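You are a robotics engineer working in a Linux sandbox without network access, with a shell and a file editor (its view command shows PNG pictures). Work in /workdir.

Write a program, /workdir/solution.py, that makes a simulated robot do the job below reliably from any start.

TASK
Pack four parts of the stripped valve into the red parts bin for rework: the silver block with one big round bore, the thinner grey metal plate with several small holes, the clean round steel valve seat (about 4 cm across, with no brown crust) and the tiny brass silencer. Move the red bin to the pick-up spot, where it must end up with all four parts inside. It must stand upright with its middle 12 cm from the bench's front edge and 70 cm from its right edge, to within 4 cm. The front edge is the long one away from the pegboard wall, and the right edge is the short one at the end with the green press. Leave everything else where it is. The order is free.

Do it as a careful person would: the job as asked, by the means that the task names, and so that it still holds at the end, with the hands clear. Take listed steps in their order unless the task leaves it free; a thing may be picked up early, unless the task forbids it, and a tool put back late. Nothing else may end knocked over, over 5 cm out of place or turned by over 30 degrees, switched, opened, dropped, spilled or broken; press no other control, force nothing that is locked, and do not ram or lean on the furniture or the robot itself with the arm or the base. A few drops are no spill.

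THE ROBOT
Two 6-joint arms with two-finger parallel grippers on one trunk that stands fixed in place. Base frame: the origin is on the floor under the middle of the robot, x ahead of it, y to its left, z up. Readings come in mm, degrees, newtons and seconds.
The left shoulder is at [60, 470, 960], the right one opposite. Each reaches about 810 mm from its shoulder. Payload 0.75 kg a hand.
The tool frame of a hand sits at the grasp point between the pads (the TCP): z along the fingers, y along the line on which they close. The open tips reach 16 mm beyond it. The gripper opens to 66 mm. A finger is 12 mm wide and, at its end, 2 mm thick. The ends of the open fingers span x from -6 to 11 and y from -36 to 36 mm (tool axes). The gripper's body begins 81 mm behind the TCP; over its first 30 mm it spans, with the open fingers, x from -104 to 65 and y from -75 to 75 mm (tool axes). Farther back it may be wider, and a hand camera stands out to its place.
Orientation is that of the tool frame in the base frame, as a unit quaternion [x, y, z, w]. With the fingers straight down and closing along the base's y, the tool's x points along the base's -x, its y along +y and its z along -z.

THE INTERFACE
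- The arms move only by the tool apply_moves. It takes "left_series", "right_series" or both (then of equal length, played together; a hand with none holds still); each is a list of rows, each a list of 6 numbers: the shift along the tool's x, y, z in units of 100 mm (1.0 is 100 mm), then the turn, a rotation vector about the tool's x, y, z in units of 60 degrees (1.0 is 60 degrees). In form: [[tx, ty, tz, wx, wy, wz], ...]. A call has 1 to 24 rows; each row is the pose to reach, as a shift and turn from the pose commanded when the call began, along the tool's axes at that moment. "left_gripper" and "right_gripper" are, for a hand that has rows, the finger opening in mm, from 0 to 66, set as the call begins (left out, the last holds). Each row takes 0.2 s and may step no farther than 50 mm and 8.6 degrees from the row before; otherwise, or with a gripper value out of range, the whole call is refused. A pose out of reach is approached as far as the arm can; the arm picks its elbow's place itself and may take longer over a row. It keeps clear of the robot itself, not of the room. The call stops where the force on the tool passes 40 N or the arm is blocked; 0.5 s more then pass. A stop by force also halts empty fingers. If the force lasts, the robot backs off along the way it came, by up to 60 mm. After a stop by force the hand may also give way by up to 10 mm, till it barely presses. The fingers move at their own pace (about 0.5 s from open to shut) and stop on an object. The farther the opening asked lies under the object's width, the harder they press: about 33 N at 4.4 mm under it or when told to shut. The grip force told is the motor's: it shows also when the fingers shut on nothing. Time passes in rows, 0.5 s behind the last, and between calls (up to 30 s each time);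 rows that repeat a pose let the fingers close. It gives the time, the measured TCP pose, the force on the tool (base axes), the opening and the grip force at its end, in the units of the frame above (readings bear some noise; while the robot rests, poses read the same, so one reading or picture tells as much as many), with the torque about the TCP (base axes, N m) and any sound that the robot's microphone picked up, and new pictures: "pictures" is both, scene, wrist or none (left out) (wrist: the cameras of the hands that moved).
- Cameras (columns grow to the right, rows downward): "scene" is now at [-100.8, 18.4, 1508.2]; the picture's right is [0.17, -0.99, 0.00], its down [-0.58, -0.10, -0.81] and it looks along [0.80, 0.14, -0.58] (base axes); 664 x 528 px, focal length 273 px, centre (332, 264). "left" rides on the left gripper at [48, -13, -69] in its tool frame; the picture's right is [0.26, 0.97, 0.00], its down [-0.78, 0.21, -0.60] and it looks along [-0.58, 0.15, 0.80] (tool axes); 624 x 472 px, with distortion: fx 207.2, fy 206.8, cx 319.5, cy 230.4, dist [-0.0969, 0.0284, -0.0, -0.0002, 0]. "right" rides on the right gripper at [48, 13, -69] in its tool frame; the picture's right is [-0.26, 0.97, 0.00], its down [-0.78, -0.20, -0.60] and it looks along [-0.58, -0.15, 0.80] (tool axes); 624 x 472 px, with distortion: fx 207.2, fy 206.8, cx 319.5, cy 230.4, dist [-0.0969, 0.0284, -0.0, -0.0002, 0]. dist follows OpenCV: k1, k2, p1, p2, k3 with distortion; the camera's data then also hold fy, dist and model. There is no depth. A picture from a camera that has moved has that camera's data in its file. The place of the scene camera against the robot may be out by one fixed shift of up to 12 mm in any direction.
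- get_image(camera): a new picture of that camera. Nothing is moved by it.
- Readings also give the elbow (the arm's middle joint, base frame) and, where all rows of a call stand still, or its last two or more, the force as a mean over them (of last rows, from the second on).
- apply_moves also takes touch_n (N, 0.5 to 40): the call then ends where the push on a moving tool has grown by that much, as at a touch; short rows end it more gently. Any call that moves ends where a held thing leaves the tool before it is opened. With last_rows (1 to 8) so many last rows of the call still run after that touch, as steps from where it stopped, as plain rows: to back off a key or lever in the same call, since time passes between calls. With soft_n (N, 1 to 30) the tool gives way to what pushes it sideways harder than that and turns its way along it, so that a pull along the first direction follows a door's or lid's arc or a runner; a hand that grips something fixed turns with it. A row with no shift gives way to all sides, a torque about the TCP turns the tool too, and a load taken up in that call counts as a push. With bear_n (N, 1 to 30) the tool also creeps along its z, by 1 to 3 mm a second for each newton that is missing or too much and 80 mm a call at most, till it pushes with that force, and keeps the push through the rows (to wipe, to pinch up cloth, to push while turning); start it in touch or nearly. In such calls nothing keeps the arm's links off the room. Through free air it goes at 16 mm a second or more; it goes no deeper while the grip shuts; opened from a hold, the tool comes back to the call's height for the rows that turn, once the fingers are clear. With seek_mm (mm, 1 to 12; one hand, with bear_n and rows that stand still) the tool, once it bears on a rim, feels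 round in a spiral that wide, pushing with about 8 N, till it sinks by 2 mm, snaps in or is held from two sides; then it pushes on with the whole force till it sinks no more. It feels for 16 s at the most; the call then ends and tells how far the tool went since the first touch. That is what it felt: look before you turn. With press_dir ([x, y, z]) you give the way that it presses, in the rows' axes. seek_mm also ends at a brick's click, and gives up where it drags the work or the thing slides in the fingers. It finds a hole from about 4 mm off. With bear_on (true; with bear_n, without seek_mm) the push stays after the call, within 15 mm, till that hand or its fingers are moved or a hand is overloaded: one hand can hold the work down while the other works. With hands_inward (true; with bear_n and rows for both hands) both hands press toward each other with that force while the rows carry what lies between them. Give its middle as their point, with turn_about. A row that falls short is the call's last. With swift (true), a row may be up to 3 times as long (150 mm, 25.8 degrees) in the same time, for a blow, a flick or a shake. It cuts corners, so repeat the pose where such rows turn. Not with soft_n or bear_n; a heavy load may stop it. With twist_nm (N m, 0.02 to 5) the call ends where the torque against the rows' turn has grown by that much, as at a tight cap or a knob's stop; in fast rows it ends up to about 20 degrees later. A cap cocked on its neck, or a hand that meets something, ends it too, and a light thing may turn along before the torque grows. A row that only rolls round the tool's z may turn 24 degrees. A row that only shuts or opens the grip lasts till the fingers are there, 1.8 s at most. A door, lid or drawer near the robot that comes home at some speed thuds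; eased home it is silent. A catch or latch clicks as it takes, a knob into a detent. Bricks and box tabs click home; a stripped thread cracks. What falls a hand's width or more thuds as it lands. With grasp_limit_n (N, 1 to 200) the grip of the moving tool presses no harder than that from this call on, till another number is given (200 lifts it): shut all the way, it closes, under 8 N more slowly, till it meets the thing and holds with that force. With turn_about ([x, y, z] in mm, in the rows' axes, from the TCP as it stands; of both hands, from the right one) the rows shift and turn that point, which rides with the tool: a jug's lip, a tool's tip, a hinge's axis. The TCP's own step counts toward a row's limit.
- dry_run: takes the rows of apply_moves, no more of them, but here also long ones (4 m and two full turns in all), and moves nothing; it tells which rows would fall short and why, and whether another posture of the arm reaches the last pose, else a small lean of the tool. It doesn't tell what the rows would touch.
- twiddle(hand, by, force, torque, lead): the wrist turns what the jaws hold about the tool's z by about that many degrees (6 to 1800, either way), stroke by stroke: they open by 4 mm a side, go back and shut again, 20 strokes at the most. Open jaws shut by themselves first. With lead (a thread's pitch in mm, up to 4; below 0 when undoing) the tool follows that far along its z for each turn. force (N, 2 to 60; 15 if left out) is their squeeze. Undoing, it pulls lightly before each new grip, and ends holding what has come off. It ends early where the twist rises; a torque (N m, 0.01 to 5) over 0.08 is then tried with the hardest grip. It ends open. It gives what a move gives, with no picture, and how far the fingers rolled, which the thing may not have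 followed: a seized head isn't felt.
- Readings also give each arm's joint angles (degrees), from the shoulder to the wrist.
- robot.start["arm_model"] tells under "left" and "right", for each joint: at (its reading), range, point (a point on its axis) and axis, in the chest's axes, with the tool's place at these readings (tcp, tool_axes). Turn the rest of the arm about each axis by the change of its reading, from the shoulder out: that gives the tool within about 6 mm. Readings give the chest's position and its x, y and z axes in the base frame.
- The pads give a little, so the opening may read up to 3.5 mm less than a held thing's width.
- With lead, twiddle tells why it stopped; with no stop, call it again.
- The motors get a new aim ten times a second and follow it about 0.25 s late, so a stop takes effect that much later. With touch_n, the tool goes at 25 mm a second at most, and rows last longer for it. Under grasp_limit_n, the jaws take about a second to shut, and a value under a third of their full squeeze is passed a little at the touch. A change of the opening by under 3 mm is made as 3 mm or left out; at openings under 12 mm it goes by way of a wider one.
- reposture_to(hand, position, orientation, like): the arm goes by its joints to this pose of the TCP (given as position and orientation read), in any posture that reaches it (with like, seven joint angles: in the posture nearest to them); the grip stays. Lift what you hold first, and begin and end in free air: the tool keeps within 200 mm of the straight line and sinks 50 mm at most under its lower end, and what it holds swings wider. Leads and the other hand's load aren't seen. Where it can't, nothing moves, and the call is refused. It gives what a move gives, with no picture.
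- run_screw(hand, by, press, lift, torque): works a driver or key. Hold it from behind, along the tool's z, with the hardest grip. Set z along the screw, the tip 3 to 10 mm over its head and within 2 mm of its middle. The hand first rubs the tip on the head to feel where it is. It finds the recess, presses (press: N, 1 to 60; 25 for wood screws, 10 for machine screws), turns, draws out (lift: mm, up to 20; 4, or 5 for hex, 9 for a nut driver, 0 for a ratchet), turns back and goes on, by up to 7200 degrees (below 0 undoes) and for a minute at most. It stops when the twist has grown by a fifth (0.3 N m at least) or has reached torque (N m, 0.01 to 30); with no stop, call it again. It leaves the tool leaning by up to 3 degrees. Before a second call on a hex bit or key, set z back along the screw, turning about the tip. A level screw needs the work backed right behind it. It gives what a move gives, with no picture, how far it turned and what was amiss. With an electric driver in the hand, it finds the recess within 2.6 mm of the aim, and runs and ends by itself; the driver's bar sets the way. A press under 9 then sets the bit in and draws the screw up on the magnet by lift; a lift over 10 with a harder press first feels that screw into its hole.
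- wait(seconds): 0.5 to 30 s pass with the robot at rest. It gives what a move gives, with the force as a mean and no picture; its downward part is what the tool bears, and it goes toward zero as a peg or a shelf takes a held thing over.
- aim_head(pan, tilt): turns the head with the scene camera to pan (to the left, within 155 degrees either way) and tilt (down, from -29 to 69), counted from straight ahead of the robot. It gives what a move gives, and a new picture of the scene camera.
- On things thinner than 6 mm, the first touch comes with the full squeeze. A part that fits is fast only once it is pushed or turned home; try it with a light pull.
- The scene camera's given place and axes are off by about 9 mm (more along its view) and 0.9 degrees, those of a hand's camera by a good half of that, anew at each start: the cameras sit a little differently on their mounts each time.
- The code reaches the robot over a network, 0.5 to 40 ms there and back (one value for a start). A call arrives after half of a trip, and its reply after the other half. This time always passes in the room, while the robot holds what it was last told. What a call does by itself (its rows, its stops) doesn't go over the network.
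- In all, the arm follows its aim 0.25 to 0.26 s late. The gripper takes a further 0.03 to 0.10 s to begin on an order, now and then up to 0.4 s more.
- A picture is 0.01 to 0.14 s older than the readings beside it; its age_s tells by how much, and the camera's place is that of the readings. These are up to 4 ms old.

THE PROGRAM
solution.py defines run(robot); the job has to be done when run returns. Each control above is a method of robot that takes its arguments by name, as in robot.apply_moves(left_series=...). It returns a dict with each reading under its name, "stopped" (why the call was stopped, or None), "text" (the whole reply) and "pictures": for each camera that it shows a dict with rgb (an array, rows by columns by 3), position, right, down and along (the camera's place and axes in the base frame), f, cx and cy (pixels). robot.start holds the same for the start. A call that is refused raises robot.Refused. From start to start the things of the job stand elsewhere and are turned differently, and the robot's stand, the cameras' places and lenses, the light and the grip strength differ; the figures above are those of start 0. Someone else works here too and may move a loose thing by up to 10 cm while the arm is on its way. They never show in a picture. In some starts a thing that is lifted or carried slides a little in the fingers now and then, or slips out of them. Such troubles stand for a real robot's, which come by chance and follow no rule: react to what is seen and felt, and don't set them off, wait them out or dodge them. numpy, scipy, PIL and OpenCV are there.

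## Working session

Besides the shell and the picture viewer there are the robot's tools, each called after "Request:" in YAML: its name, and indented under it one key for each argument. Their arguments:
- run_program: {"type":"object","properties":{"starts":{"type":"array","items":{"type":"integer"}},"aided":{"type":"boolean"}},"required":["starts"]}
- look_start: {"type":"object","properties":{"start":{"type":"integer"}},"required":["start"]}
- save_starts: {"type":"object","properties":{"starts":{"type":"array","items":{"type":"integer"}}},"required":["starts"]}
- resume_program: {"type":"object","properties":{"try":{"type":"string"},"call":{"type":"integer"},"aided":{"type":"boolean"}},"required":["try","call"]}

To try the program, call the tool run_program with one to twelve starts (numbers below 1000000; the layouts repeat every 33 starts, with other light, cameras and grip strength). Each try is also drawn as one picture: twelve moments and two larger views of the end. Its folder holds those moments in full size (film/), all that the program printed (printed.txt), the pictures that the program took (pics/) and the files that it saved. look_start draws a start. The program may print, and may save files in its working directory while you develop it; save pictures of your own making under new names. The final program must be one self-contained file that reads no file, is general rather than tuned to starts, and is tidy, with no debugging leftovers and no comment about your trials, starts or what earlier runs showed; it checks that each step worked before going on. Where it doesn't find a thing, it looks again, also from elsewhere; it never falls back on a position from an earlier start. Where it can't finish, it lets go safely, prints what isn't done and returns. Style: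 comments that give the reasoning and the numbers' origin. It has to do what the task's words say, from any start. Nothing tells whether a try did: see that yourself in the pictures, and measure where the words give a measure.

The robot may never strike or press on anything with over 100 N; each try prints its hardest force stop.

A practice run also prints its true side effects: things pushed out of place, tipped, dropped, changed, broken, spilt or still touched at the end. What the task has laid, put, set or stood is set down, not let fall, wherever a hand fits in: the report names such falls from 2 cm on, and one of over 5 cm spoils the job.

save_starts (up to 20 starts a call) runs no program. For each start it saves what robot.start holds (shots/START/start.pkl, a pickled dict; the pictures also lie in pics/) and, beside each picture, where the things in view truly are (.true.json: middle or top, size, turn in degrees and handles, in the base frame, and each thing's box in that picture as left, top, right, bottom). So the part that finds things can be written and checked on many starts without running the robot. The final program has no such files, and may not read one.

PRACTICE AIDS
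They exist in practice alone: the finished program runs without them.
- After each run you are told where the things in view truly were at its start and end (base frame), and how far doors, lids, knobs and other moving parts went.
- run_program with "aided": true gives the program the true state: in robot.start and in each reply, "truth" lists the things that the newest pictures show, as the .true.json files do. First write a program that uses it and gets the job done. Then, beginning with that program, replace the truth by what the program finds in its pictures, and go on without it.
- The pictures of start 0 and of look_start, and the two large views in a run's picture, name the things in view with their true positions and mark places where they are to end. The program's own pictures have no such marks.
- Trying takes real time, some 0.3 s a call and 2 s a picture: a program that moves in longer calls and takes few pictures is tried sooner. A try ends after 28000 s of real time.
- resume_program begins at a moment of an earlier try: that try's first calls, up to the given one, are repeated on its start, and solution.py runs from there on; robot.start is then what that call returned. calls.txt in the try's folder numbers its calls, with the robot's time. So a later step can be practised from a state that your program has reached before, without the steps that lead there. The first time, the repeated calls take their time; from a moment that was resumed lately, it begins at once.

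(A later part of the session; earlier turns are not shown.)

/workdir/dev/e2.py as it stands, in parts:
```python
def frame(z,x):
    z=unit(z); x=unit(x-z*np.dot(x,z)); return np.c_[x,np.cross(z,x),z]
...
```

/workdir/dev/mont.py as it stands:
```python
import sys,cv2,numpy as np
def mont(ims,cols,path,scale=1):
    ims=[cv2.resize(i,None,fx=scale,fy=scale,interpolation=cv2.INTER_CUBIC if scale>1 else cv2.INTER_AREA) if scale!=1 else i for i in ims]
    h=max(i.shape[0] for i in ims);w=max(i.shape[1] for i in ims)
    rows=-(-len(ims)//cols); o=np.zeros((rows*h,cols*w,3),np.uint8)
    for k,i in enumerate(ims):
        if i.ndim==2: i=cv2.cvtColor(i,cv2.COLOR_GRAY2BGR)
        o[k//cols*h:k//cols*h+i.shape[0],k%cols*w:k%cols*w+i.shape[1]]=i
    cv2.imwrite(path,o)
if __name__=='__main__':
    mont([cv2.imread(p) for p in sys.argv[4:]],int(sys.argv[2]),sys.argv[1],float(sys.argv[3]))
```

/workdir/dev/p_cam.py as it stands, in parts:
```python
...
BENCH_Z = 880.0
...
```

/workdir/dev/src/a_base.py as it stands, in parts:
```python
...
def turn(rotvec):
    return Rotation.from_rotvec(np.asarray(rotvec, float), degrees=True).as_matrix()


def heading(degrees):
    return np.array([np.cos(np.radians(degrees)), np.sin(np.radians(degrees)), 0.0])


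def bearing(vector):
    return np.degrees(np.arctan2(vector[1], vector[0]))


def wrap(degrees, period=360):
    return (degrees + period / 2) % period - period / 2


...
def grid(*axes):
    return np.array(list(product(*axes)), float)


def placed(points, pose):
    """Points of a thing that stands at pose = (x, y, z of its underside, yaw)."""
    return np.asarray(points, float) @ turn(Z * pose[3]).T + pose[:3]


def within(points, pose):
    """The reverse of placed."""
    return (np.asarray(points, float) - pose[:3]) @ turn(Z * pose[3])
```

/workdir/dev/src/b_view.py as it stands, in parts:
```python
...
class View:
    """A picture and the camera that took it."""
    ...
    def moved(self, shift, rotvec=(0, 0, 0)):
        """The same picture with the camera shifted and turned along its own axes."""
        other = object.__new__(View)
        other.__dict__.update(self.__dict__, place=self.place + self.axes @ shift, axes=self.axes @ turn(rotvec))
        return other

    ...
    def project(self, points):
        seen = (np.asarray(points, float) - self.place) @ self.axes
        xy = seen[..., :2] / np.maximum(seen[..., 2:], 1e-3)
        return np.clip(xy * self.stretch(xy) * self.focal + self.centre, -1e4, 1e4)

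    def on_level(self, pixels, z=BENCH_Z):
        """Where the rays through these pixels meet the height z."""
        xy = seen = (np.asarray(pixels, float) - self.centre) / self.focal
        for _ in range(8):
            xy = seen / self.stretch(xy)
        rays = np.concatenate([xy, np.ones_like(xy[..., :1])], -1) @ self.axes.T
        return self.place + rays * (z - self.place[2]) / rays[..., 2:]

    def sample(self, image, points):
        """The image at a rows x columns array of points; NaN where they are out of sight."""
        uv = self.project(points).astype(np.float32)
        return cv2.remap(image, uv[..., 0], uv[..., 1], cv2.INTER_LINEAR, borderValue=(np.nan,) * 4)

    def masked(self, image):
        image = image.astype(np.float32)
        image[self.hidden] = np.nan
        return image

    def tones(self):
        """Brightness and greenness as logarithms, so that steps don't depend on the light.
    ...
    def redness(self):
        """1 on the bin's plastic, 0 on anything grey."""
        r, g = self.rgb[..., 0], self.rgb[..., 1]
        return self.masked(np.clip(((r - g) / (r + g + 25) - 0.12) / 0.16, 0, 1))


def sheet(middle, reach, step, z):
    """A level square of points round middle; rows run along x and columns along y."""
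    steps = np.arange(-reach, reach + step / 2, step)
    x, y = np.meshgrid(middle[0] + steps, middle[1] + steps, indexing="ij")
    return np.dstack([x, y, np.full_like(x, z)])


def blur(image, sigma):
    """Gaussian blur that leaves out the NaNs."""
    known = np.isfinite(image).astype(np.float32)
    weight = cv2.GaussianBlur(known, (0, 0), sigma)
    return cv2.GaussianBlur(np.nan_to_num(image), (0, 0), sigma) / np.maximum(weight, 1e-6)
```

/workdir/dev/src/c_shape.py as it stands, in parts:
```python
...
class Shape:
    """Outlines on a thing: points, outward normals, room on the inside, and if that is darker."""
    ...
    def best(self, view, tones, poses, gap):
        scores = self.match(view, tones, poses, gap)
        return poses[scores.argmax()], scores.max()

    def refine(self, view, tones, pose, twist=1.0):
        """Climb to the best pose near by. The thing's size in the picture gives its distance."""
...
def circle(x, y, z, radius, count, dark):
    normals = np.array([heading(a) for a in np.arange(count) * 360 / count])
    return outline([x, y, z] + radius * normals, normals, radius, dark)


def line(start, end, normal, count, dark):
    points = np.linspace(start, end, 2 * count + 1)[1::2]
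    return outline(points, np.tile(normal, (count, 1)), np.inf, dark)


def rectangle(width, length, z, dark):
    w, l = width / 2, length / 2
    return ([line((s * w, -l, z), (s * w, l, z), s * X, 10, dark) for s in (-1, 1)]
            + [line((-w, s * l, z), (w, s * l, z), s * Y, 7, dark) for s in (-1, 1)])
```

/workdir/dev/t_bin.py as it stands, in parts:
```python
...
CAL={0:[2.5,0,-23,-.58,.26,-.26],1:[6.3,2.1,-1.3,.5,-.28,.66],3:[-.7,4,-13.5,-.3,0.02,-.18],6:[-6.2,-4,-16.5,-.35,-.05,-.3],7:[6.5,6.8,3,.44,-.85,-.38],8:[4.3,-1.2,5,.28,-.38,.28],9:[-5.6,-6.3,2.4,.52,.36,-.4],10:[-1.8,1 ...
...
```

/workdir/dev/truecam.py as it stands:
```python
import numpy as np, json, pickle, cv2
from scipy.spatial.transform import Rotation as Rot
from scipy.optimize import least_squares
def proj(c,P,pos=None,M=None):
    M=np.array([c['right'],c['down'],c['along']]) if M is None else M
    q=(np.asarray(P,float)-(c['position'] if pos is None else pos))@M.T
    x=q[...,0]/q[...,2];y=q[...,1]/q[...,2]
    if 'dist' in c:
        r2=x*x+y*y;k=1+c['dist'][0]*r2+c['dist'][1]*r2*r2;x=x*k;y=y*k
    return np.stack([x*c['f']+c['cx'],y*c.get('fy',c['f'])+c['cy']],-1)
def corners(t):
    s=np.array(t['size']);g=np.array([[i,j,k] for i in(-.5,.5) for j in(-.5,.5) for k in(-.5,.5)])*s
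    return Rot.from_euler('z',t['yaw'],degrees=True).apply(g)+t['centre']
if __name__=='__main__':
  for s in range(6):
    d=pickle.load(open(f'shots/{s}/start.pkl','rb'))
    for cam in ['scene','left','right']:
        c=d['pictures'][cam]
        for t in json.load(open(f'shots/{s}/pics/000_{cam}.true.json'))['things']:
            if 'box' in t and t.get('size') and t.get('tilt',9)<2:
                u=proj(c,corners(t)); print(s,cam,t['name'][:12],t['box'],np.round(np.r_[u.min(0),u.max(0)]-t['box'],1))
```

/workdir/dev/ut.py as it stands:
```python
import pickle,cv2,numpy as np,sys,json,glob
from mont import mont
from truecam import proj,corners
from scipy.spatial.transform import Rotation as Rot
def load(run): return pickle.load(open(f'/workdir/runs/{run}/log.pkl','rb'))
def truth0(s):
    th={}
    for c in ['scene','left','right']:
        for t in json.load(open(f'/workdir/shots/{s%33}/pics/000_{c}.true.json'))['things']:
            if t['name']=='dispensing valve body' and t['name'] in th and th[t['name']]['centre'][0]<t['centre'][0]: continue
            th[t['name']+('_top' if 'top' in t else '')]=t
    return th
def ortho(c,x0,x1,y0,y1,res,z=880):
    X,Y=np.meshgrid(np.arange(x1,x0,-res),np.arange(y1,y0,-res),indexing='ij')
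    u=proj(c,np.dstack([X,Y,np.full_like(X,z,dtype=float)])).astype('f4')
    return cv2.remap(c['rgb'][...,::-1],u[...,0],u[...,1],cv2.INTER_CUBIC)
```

View /workdir/v/a.png

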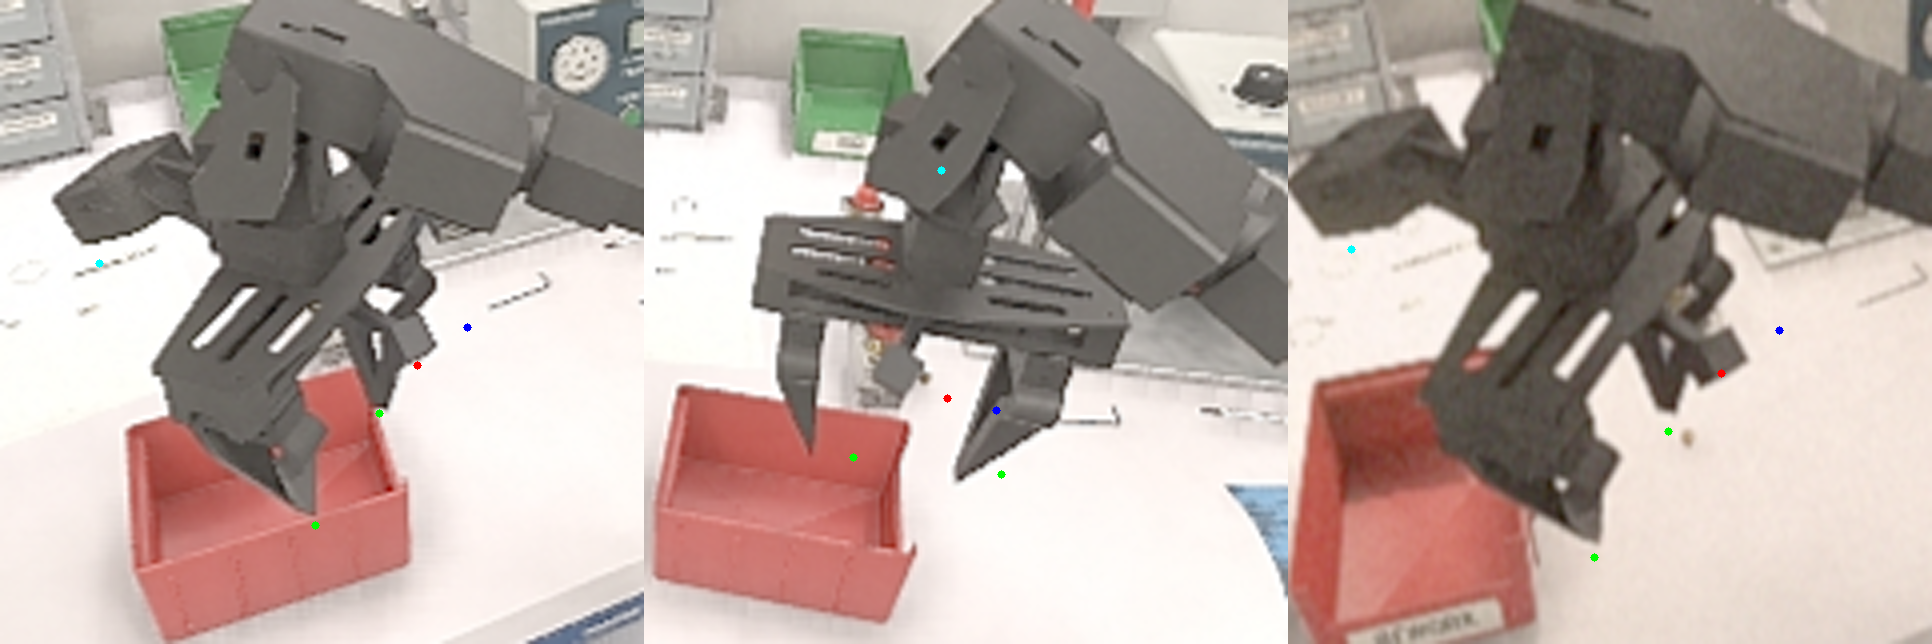

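```bash
cd /workdir/dev && cat > src/d_things.py <<'E'

# ------------------------------------------------------------------ the parts

# Sizes in mm, measured in close pictures. A part's own x is the way the fingers close on it.
# look: its outlines from above; size: width, length, height;
# tips: how high over its underside the fingertips go for the grip.
Part = namedtuple("Part", "name look size tips")
PLATE = Part("plate", Shape(*rectangle(38, 61, 16, False)), (38, 61, 17), 6)
BLOCK = Part("block", Shape(*rectangle(38, 60, 29, False), circle(0, 0, 14, 9, 12, True),
                            *[circle(x, y, 29, 3, 6, True) for x in (-12.5, 12.5) for y in (-24, 24)]),
             (38, 60, 29), 13)
SEAT = Part("seat", Shape(circle(0, 0, 24, 18, 28, False), circle(0, 0, 39, 3, 6, True)), (36, 36, 39), 12)
SILENCER = Part("silencer", None, (9, 9, 11), 0)


def peaks(image, points, window, floor):
    """The points at the image's local maxima, strongest first."""
    image = np.nan_to_num(image)
    top = (image == ndimage.maximum_filter(image, window)) & (image > floor)
    return points[top][np.argsort(-image[top])]


def fit_part(view, tones, part, near, reach):
    """Best pose and score of a standing part within reach of a place."""
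    yaws, twist = (np.arange(0, 180, 5), 1.0) if part is not SEAT else (np.zeros(1), 0.0)
    wide, close = np.arange(-reach, reach + 1, 4), np.arange(-4, 5, 2)
    pose, _ = part.look.best(view, tones, np.r_[near[:3], 0] + grid(wide, wide, [0], yaws[::3]), 4.5)
    pose, _ = part.look.best(view, tones, pose + grid(close, close, [0], yaws), 2.5)
    return part.look.refine(view, tones, pose, twist)


def metal_spots(view, tones, middle, reach):
    """Middles of patches some 25 mm across that are darker or greener than their surroundings."""
    points = sheet(middle, reach, 2, BENCH_Z + 20)
    bright, green = np.moveaxis(view.sample(tones, points), -1, 0)
    metal = green - bright
    return peaks((blur(metal, 4) - blur(metal, 14)) * np.isfinite(metal), points, 15, 0.12) - 20 * Z


def brass_spots(view, middle, reach, level=BENCH_Z):
    """(place, score) of small, lone, yellowish specks, best first."""
    points = sheet(middle, reach, 0.75, level + 7)
    log = np.log(view.rgb + 12)
    r, g, b = np.moveaxis(view.sample(view.masked(log), points), -1, 0)
    yellow = g - b - np.maximum(r - g - (g - b), 0)
    return points, yellow


# ------------------------------------------------------------------ the bin

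# The bin's outside, from fits of its silhouette: 80 mm high and a little wider at the top.
# Its own y runs along its length, and the low front wall is at -y.
RIM, LIP, FLOOR = 80.0, 42.0, 4.0
BIN_SIDE = np.array([[56.2, -77.4, 0], [56.2, 82.4, 0], [60.5, 83.6, RIM], [60.5, -82.2, RIM], [58.5, -82.2, LIP]])
BIN_FACES = [BIN_SIDE, BIN_SIDE * [-1, 1, 1]] + [np.vstack([BIN_SIDE[pair], BIN_SIDE[pair[::-1]] * [-1, 1, 1]])
                                                 for pair in ([0, 1], [1, 2], [4, 0])]


def bin_shadow(eye, pose, points):
    """The patch of a sheet of points that the bin covers when seen from eye."""
    step = points[1, 0, 0] - points[0, 0, 0]
    patch = np.zeros(points.shape[:2], np.uint8)
    for face in pose(BIN_FACES):
        flat = eye + (face - eye) * (BENCH_Z - eye[2]) / (face[:, 2:] - eye[2])
        cv2.fillPoly(patch, [np.rint((flat - points[0, 0])[:, 1::-1] / step * 16).astype(np.int32)], 1, shift=4)
    return patch.astype(np.float32)


def find_bin(view, middle, reach, pivot=None):
    """The bin's pose, the misfit (0 is none) and the turn that sets the view level.

    A hand's camera is tilted some degrees more than it is read. The bin is big enough
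    to show that, so with a pivot (the TCP) the tilt about it and the height are fitted too.
    """
    red = view.redness()
    points = sheet(middle, reach + 200, 4, BENCH_Z)
    votes = np.nan_to_num(2 * view.sample(red, points) - 1)
    spot = np.r_[peaks(cv2.GaussianBlur(votes + 1, (0, 0), 12), points, 9, -1)[0], 0]
    spot[:2] += (view.place - spot[:3])[:2] * 45 / (view.place[2] - BENCH_Z)    # half way up the walls
    trials = []
    for yaw in range(0, 360, 15):
        pose = spot + [0, 0, 0, yaw]
        patch = bin_shadow(view.place, lambda faces: [placed(f, pose) for f in faces], sheet(spot, 240, 4, BENCH_Z))
        cover = cv2.filter2D(votes, -1, patch, borderType=cv2.BORDER_CONSTANT)
        trials.append((cover.max(), np.r_[points.reshape(-1, 3)[cover.argmax()], yaw]))
    rough = max(trials, key=lambda trial: trial[0])[1]
    return min((fit_bin(view, red, rough + [0, 0, 0, flip], pivot) for flip in (0, 180)), key=lambda fit: fit[1])


def fit_bin(view, red, pose, pivot):
    points = sheet(view.on_level(view.project(pose[:3] + 45 * Z)), 220, 1, BENCH_Z)
    seen = view.sample(red, points)
    about = pose[:3] if pivot is None else pivot

    def shadow(x):
        tilt = turn([x[4], x[5], 0])
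        return bin_shadow(view.place, lambda faces: [(placed(f, x[:4]) - about) @ tilt + about for f in faces], points)

    def misfit(x, sigma):
        return cv2.GaussianBlur(np.nan_to_num(shadow(x) - seen), (0, 0), sigma)[::3, ::3].ravel()

    # Gauss-Newton, with the height and the tilts drawn to their read values.
    x, read = np.r_[pose, 0, 0], np.r_[pose[:2], BENCH_Z, pose[3], 0, 0]
    steps = np.diag([1.5, 1.5, 2, 1, 0.7, 0.7])
    pull = np.diag([0, 0, 0.02, 0, 0.1, 0.1] if pivot is not None else [0, 0, 1e4, 0, 1e4, 1e4])
    for sigma in (6, 6, 4, 3, 2, 2, 1.5, 1.5):
        slopes = np.array([(misfit(x + d, sigma) - misfit(x - d, sigma)) / (2 * d.sum()) for d in steps], float)
        x = x - np.linalg.solve(slopes @ slopes.T + pull + 1e-3 * np.eye(6), slopes @ misfit(x, sigma) + pull @ (x - read))
    patch = shadow(x).astype(np.uint8)
    band = (cv2.morphologyEx(patch, cv2.MORPH_GRADIENT, np.ones((21, 21))) > 0) & np.isfinite(seen)
    wrong = np.abs(patch - seen)[band].mean() if band.sum() > 4000 else 1.0
    return x[:4], wrong, turn([x[4], x[5], 0])

E
cat > src/e_hand.py <<'E'

# ------------------------------------------------------------------ the hand

TIP = 16.0      # the fingertips lie this far beyond the TCP
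PAD_X = 2.0     # and their middle this far along the tool's x


def finger(side, opening):
    """Points round one finger, in the tool frame. It widens from a 12 x 2 mm tip like a pyramid."""
    return np.array([[x, side * (opening / 2 + y), TIP - h] for h in np.arange(0, 72, 5.9)
                     for x in np.linspace(-3.5 - 0.34 * h, 8 + 0.45 * h, 5) for y in (0, 2 + 0.46 * h)])


def hand_points(opening):
    """Points round the whole hand: fingers, camera, and the body as the robot's data give it."""
    return np.vstack([finger(-1, opening), finger(1, opening), grid([40, 66], [-22, 0, 22], [-63]),
                      grid(np.linspace(-104, 65, 9), np.linspace(-75, 75, 8), [-81])])


def fingertip_shape(opening, eye):
    """The three edges of each fingertip that its camera sees against the bench."""
    edges = []
    for side in (-1, 1):
        corners = np.array([[-10.8, 2.5, -25], [-2.3, 0, 0], [7.3, 0, 0], [7.3, 1.6, 0], [11.7, 10.2, -20]])
        corners = (corners + [0, opening / 2, TIP]) * [1, side, 1]
        for start, end in corners[[[0, 1], [1, 2], [3, 4]]]:
            normal = side * np.cross(end - start, start - eye)
            edges.append(line(start, end, normal / np.linalg.norm(normal), 10, True))
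    return Shape(*edges)

E
cat > dv.py <<'E'
import os
from ut import *
exec(''.join(open(f'/workdir/dev/src/{f}').read() for f in sorted(os.listdir('/workdir/dev/src'))),globals())
np.set_printoptions(precision=1,suppress=True,linewidth=190)
def rpose(r,h): return np.array(r[h+'_position']),Rot.from_quat(r[h+'_orientation']).as_matrix()
def toolview(r,h):
    v=View(r['pictures'][h]);p,R=rpose(r,h);v.place=R.T@(v.place-p);v.axes=R.T@v.axes;return v
def wcal(L,h):
    vs=[toolview(r,h) for t,r,k in L if h in r.get('pictures',{}) and t!='start' and r.get(h+'_grip_width',0)>64]
    v=vs[0]; v.rgb=np.max([x.rgb for x in vs[:3]],0);a=np.arange(-14,14.1,2);tn=v.tones()
    sh=fingertip_shape(65.9,v.place); q,_=sh.best(v,tn,grid(a,a,a,[0]),2);return -sh.refine(v,tn,q,0)[0][:3]@v.axes
def wview(r,h,c):
    v=View(r['pictures'][h]).moved(c);p,R=rpose(r,h);m=np.zeros(v.hidden.shape,'u1')
    for s in(-1,1):
        f=finger(s,r[h+'_grip_width']);f=f[f[:,2]>-45]
        cv2.fillConvexPoly(m,cv2.convexHull(v.project(f@R.T+p).astype('i4')),1)
    v.hidden=cv2.dilate(m,np.ones((5,5)))>0;return v
def tr(r,n): 
    t=[t for t in r['truth'] if t['name']==n and 'centre' in t]; return np.r_[t[0]['centre'][:2],880,t[0]['yaw']] if t else None
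def dp(a,b,per=360): d=a-b;d[3]=wrap(d[3],per);return d
E
cat > t_bin3.py <<'E'
from dv import *
import time
from t_bin import CAL
np.set_printoptions(precision=1,suppress=True,linewidth=190)
ims=[]
for s in [0,1,3,6,7,8,9,10]:
    L=load(f'005_start{s}');c=wcal(L,'right');o=[]
    r=[r for t,r,k in L if t=='head'][6];v=View(r['pictures']['scene']).moved(CAL[s][:3],CAL[s][3:])
    t0=time.time();p,w,_=find_bin(v,[400,0],400);o+=[dp(p,tr(r,'rework bin')),round(float(w),2),round(time.time()-t0,1)]
    for t,r,k in L:
        if t in('go','bin') and 'right' in r.get('pictures',{}):
            v=wview(r,'right',c);tcp=rpose(r,'right')[0];p,w,E=find_bin(v,tcp,150,tcp)
            o+=['|',dp(p,tr(r,'rework bin')),round(float(w),2),Rot.from_matrix(E).as_rotvec(degrees=True)[:2]]
    print(s,*o)
    im=v.rgb[...,::-1].astype('u1').copy();im[v.hidden,0]=150
    for f in BIN_FACES:
        P=(placed(f,p)-tcp)@E+tcp
        for a,b in zip(P,np.roll(P,1,0)):
            for u in v.project(np.linspace(a,b,20)): cv2.circle(im,tuple(np.rint(u).astype(int)),0,(0,255,0),-1)
    ims.append(im)
mont(ims[:6],3,'/workdir/v/a.png')
E
python t_bin3.py
```

```text
0 [-8.2  5.2 -0.  -0.2] 0.07 0.3 | [-21.   18.6   1.    4.7] 0.06 [2.7 1. ] | [ 5.1 -3.9  0.7  5.3] 0.06 [ 0.2 -1.4]
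1 [-0.   4.8 -0.  -0.9] 0.14 0.3 | [-18.5  20.5   0.7 -93.6] 0.06 [-0.2 -0.9] | [-0.9 -4.4  3.4 -4.7] 0.07 [ 0.5 -1. ]
3 [ 33.9  -7.6   0.  179.1] 0.19 0.3 | [ 121.4   46.2    0.  -173. ] 1.0 [0. 0.] | [ 0.3 -6.4 -2.2 -0. ] 0.07 [-0.6 -4.3]
6 [-4.5 -3.5 -0.  -0.3] 0.13 0.3 | [-22.2  23.5  -0.5 -92.5] 0.07 [-2.2  1.1] | [-0.2  0.7  4.3 -2.8] 0.07 [-0.3 -1.5]
7 [-6.9  7.1 -0.   0.1] 0.09 0.3 | [-37.6 -14.2  -3.1  89.7] 0.13 [-0.4  0.3] | [ 1.2 -2.3  0.   3. ] 0.03 [ 2.7 -0.1]
8 [-2.9  2.3 -0.  -0.4] 0.06 0.3 | [-2.2 10.4  7.8 -0.4] 0.03 [-4.2 -4.2] | [-17.2   0.9   0.4  -0.3] 0.05 [-4.5 -2.8]
9 [-3.6 -2.5  0.  -0.8] 0.19 0.3 | [-17.2   2.8   1.   88.3] 1.0 [ 0.2 -0.7] | [ 4.9 -6.3  0.5 -1.5] 0.04 [ 1.5 -1. ]
10 [-7.9 -2.2 -0.  -0.7] 0.1 0.3 | [-7.5 38.1 -0.9 87.7] 1.0 [ 0.1 -0.1] | [ 8.1  4.5 -5.9 -3.7] 0.12 [-1.1  1.4]
```

View /workdir/v/a.png

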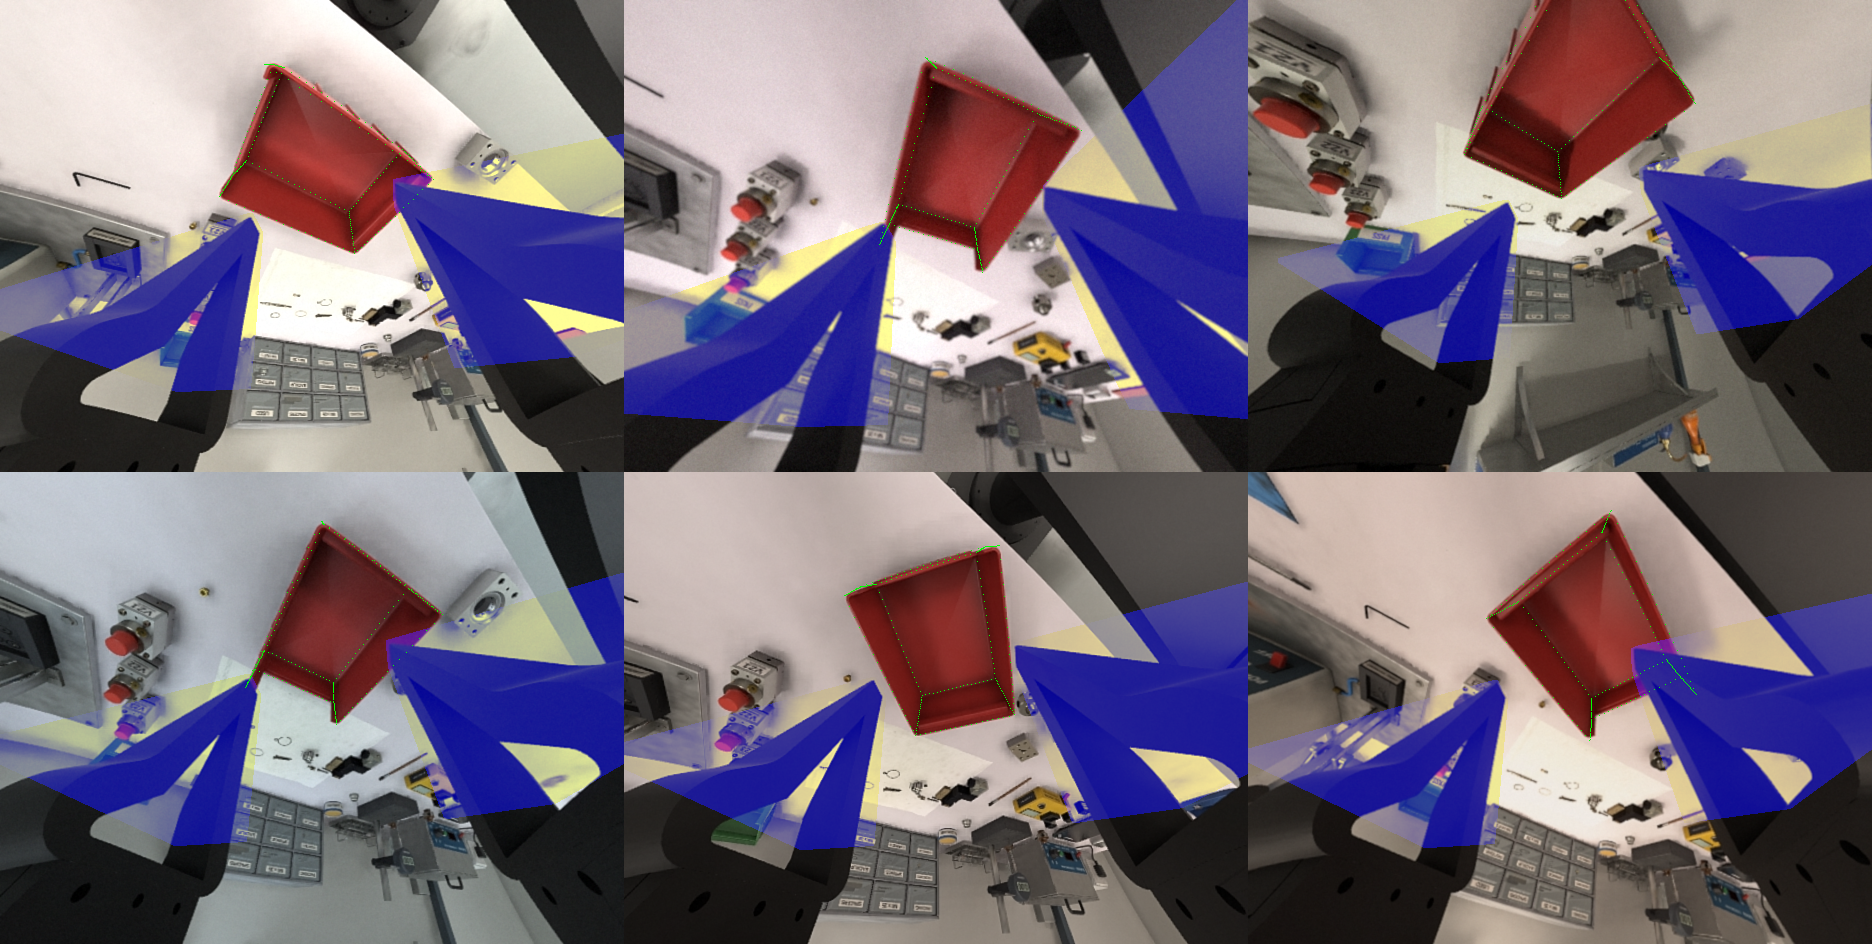

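```bash
cd /workdir/dev && cat > t_bin4.py <<'E'
from dv import *
from t_bin import CAL
ims=[]
for s in [0,1,3,6,7,8,9,10]:
    L=load(f'005_start{s}')
    r=[r for t,r,k in L if t=='head'][6];v=View(r['pictures']['scene']).moved(CAL[s][:3],CAL[s][3:])
    p,w,_=find_bin(v,[400,0],400);u0=v.project(p[:3]+40*Z).astype(int)
    im=cv2.resize(v.rgb[...,::-1].astype('u1'),None,fx=2,fy=2);rd=cv2.resize((v.redness()*255).astype('u1'),None,fx=2,fy=2)
    for f in BIN_FACES:
        P=placed(f,p)
        for a,b in zip(P,np.roll(P,1,0)):
            for u in v.project(np.linspace(a,b,12)): cv2.circle(im,tuple(np.rint(u*2+.5).astype(int)),0,(0,255,0),-1)
    sl=np.s_[u0[1]*2-110:u0[1]*2+110,u0[0]*2-110:u0[0]*2+110]
    ims.append(np.vstack([im[sl],np.dstack([rd[sl]]*3)]))
mont(ims,8,'/workdir/v/a.png')
E
python t_bin4.py
```

```text
(no output)
```

View /workdir/v/a.png

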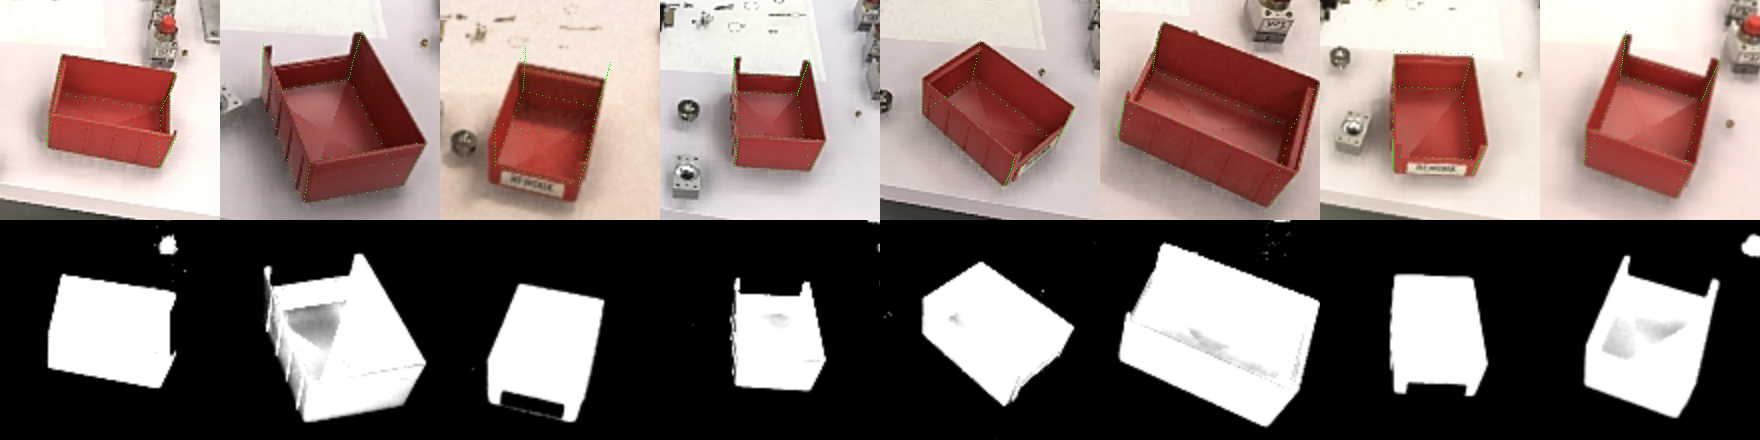

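```bash
cd /workdir/dev && python - <<'E'
import re
s=open('src/d_things.py').read()
s=s.replace('''for pair in ([0, 1], [1, 2], [4, 0])]
''','''for pair in ([0, 1], [1, 2], [4, 0])]
BIN_LABEL = np.array([[45, -78, 6], [45, -81.5, 36], [-45, -81.5, 36], [-45, -78, 6]])
''')
a=s.index('def bin_shadow');b=s.index('def find_bin')
s=s[:a]+'''def bin_patch(eye, pose, points):
    """Which of a sheet of points on the bench look red from eye, with the bin at pose."""
    step = points[1, 0, 0] - points[0, 0, 0]
    patch = np.zeros(points.shape[:2], np.uint8)
    label = [(BIN_LABEL, 0)] if within(eye, pose)[1] < -95 else []
    for face, red in [(face, 1) for face in BIN_FACES] + label:
        rays = placed(face, pose) - eye
        corners = (eye + rays * (BENCH_Z - eye[2]) / rays[:, 2:] - points[0, 0]) / step
        cv2.fillPoly(patch, [np.rint(corners[:, 1::-1] * 16).astype(np.int32)], red, shift=4)
    return patch.astype(np.float32)


def find_bin(view, middle, reach, pivot=None):
    """The bin's pose, its misfit (0..1), and the turn about pivot that sets the view level.

    A hand's camera is tilted by some degrees against its reading. The bin is big enough
    to show that, so with a pivot (the TCP) the tilts and the height are fitted too.
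    """
    red = view.redness()
    points = sheet(middle, reach + 200, 4, BENCH_Z)
    votes = np.nan_to_num(2 * view.sample(red, points) - 1)
    spot = points.reshape(-1, 3)[cv2.GaussianBlur(np.maximum(votes, 0), (0, 0), 12).argmax()]
    spot = view.on_level(view.project(spot), BENCH_Z + RIM / 2) - Z * RIM / 2
    trials = []
    for yaw in range(0, 360, 15):
        patch = bin_patch(view.place, np.r_[spot, yaw], sheet(spot, 240, 4, BENCH_Z))
        cover = cv2.filter2D(votes, -1, patch, borderType=cv2.BORDER_CONSTANT)
        trials.append((cover.max(), np.r_[points.reshape(-1, 3)[cover.argmax()], yaw]))
    rough = max(trials, key=lambda trial: trial[0])[1]
    return min((fit_bin(view, red, rough + [0, 0, 0, flip], pivot) for flip in (0, 180)), key=lambda fit: fit[1])


def fit_bin(view, red, pose, pivot):
    """Gauss-Newton on the blurred difference between the bin's patch and the red that is seen."""
    points = sheet(view.on_level(view.project(pose[:3] + Z * RIM / 2)), 220, 1, BENCH_Z)

    def patches(x):
        tilted = view if pivot is None else view.tilted(turn([x[4], x[5], 0]), pivot)
        return bin_patch(tilted.place, x[:4], points), tilted.sample(red, points)

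    def misfit(x, sigma):
        return cv2.GaussianBlur(np.nan_to_num(np.subtract(*patches(x))), (0, 0), sigma)[::3, ::3].ravel()

    x = np.r_[pose, 0, 0]
'''
open('/tmp/x.py','w').write(s)
s=open('src/b_view.py').read()
s=s.replace("- 0.12) / 0.16","- 0.11) / 0.12")
open('src/b_view.py','w').write(s)
E
cat > t_sil.py <<'E'
from dv import *
ims=[]
for s in [0,1,3,6,7,8,9,10]:
    L=load(f'005_start{s}');c=wcal(L,'right');bx,by,_=truth0(s)['workbench top_top']['top']
    r=[r for t,r,k in L if t=='go' and 'right' in r.get('pictures',{})][0];v=wview(r,'right',c)
    P=sheet([bx-330+210,by-320],150,1.25,887)
    lg=np.log(v.rgb+12);R,G,B=np.moveaxis(v.sample(lg,P),-1,0)
    y=(G-B)-np.nanmedian(G-B);rr=(R-G)-np.nanmedian(R-G)
    ims.append(np.vstack([np.nan_to_num(v.sample(v.rgb,P))[...,::-1].astype('u1'),np.nan_to_num(np.dstack([0*y,y*400,rr*400])).clip(0,255).astype('u1')]))
mont(ims,8,'/workdir/v/a.png')
E
python t_sil.py
```

```text
(no output)
```

View /workdir/v/a.png

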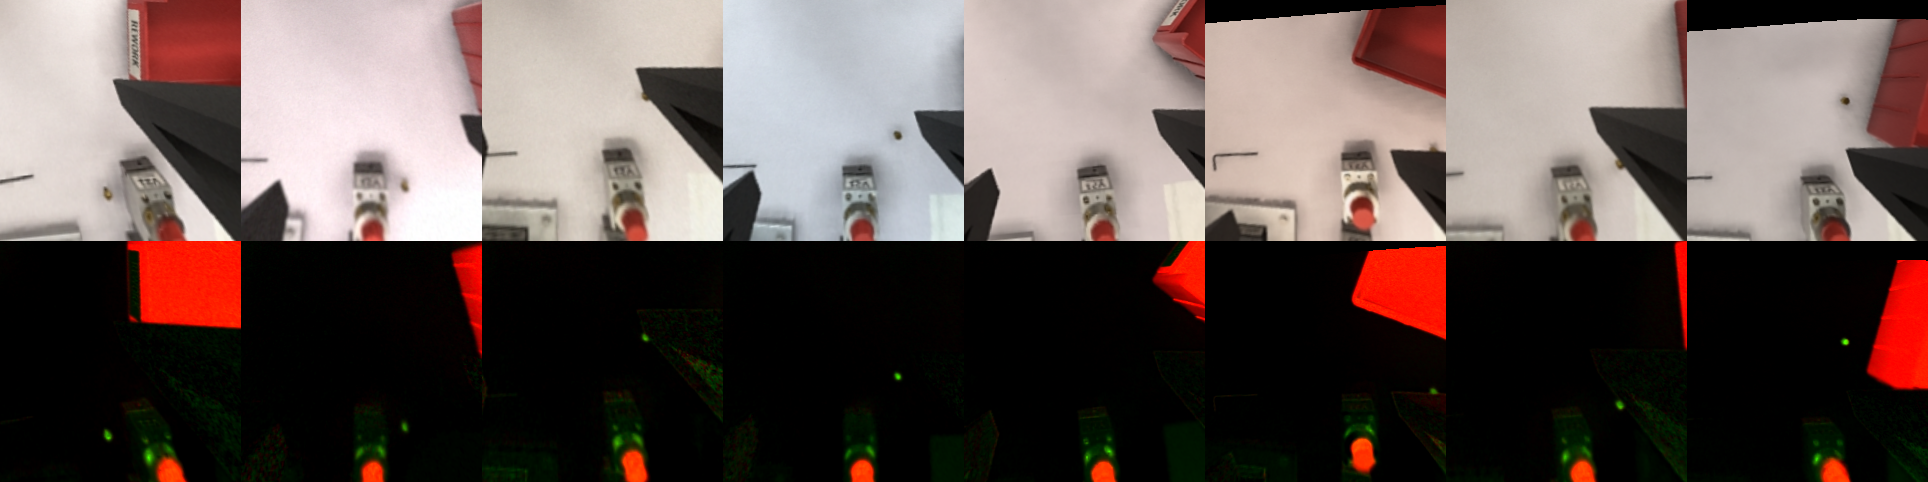

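```bash
cd /workdir/dev && cat > t_reach.py <<'E'
from dv import *
S={'L':np.array([60,470]),'R':np.array([60,-470])}
for s in range(33):
    T=truth0(s);o=[]
    for n in ['manifold plate','cylinder block','valve seat','rework bin']:
        if n not in T: o.append(n[:5]+' ?');continue
        c=np.array(T[n]['centre'][:2]);h=min(S,key=lambda k:np.linalg.norm(c-S[k])) if n!='rework bin' else 'R';d=np.linalg.norm(c-S[h])
        if d>560: o.append(f"{n[:5]} {h} {d:.0f} long-axis off radial {abs(wrap(T[n]['yaw']+90-bearing(c-S[h]),180)):.0f}")
    if o: print(s,' | '.join(o))
E
python t_reach.py
```

```text
2 rewor R 570 long-axis off radial 42
3 rewor R 632 long-axis off radial 55
9 rewor R 568 long-axis off radial 48
12 rewor R 568 long-axis off radial 53
17 valve L 566 long-axis off radial 2
18 rewor R 599 long-axis off radial 67
19 valve R 637 long-axis off radial 61
22 valve L 585 long-axis off radial 58
23 valve R 586 long-axis off radial 56
24 cylin L 585 long-axis off radial 42
25 valve L 562 long-axis off radial 41
26 rewor R 578 long-axis off radial 51
27 rewor R 574 long-axis off radial 80
29 valve L 596 long-axis off radial 73
30 valve L 568 long-axis off radial 14 | rewor R 656 long-axis off radial 73
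```

```bash
cd /workdir/dev && cat > t_lay.py <<'E'
from dv import *
def wall(p):
    x,y,z=p.T
    return np.minimum.reduce([np.maximum(55+.04*z-abs(x),z-80),np.maximum(np.where(z>60,70,78)-y,z-80),np.maximum(y+76+.1*z,z-42)]).min()
def hand(w,tips,yaw,c):
    R=turn(Z*yaw)@np.diag([-1.,1,-1]);return (hand_points(w)-[PAD_X,0,TIP])@R.T+[c[0],c[1],4+tips]
def rect(c,w,l): return np.array([[c[0]+i,c[1]+j,5] for i in np.linspace(-w/2,w/2,9) for j in np.linspace(-l/2,l/2,7) if abs(i)==w/2 or abs(j)==l/2])
def circ(c,r): return np.array([[*(c+r*heading(a)[:2]),14] for a in range(0,360,15)])
def drect(p,c,w,l,h):
    d=np.abs(p[:,:2]-c)-[w/2,l/2];d=np.linalg.norm(np.maximum(d,0),axis=1)+np.minimum(d.max(1),0);return np.maximum(d,p[:,2]-4-h).min()
def ev(x,sy,sw,st):
    p,b,s,l=x.reshape(4,2)
    P,B,S,Ls=rect(p,61,38),rect(b,60,38),circ(s,18),circ(l,6)*[1,1,.3]
    hp,hb,hs,hl=hand(42,6,0,p),hand(42,13,0,b),hand(sw+4,st,sy,s),hand(16,1,0,l)
    o=dict(wp=wall(hp)+4,wb=wall(hb)+4,ws=wall(hs)+4,wl=wall(hl)+4,pp=wall(P)+1,pb=wall(B)+1,ps=wall(S)+1,bp=drect(B,p,61,38,17),sp=drect(S,p,61,38,17),sb=drect(S,b,60,38,29),
      lp=drect(Ls,p,61,38,17),lb=drect(Ls,b,60,38,29),ls=np.linalg.norm(s-l)-24,hbp=drect(hb,p,61,38,17)+3,hsb=drect(hs,b,60,38,29)+3,hsp=drect(hs,p,61,38,17)+3)
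    return o
for sy,sw,st in [(90,36,12),(0,36,12),(45,36,12),(90,16,27),(0,16,27)]:
    r=optimize.differential_evolution(lambda x:-min(o:=list(ev(x,sy,sw,st).values()))-.02*np.minimum(o,14).sum(),[(-40,40),(-60,60)]*4,maxiter=60,popsize=8,seed=1,polish=False)
    print(sy,sw,r.x.reshape(4,2).round(0).tolist(),{k:round(float(v)) for k,v in ev(r.x,sy,sw,st).items()})
E
time python t_lay.py
```

```text
90 36 [[-19.0, -43.0], [1.0, 1.0], [3.0, 43.0], [25.0, -49.0]] {'wp': 5, 'wb': 17, 'ws': 5, 'wl': 8, 'pp': 6, 'pb': 25, 'ps': 18, 'bp': 6, 'sp': 49, 'sb': 5, 'lp': 8, 'lb': 25, 'ls': 70, 'hbp': 5, 'hsb': 10, 'hsp': 45}
0 36 [[-17.0, -11.0], [-25.0, -52.0], [34.0, -40.0], [-6.0, 16.0]] {'wp': 8, 'wb': 1, 'ws': 2, 'wl': 8, 'pp': 9, 'pb': 2, 'ps': 4, 'bp': 3, 'sp': 5, 'sb': 11, 'lp': 1, 'lb': 42, 'ls': 45, 'hbp': 2, 'hsb': 15, 'hsp': 12}
45 36 [[-25.0, 26.0], [-10.0, -53.0], [6.0, -12.0], [-22.0, -20.0]] {'wp': -2, 'wb': -1, 'ws': 3, 'wl': 2, 'pp': 0, 'pb': 5, 'ps': 33, 'bp': 41, 'sp': 1, 'sb': 4, 'lp': 20, 'lb': 9, 'ls': 5, 'hbp': 28, 'hsb': 0, 'hsp': 2}
90 16 [[-17.0, 5.0], [-20.0, -44.0], [22.0, 46.0], [26.0, -35.0]] {'wp': 7, 'wb': 6, 'ws': 6, 'wl': 7, 'pp': 9, 'pb': 7, 'ps': 15, 'bp': 11, 'sp': 6, 'sb': 54, 'lp': 18, 'lb': 9, 'ls': 57, 'hbp': 7, 'hsb': 48, 'hsp': 19}
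0 16 [[12.0, 15.0], [-20.0, -45.0], [33.0, -53.0], [21.0, -16.0]] {'wp': 5, 'wb': 5, 'ws': 8, 'wl': 12, 'pp': 13, 'pb': 6, 'ps': 6, 'bp': 22, 'sp': 30, 'sb': 5, 'lp': 5, 'lb': 9, 'ls': 15, 'hbp': 15, 'hsb': 15, 'hsp': 31}
real	0m37.619s
user	0m37.608s
sys	0m0.044s
```

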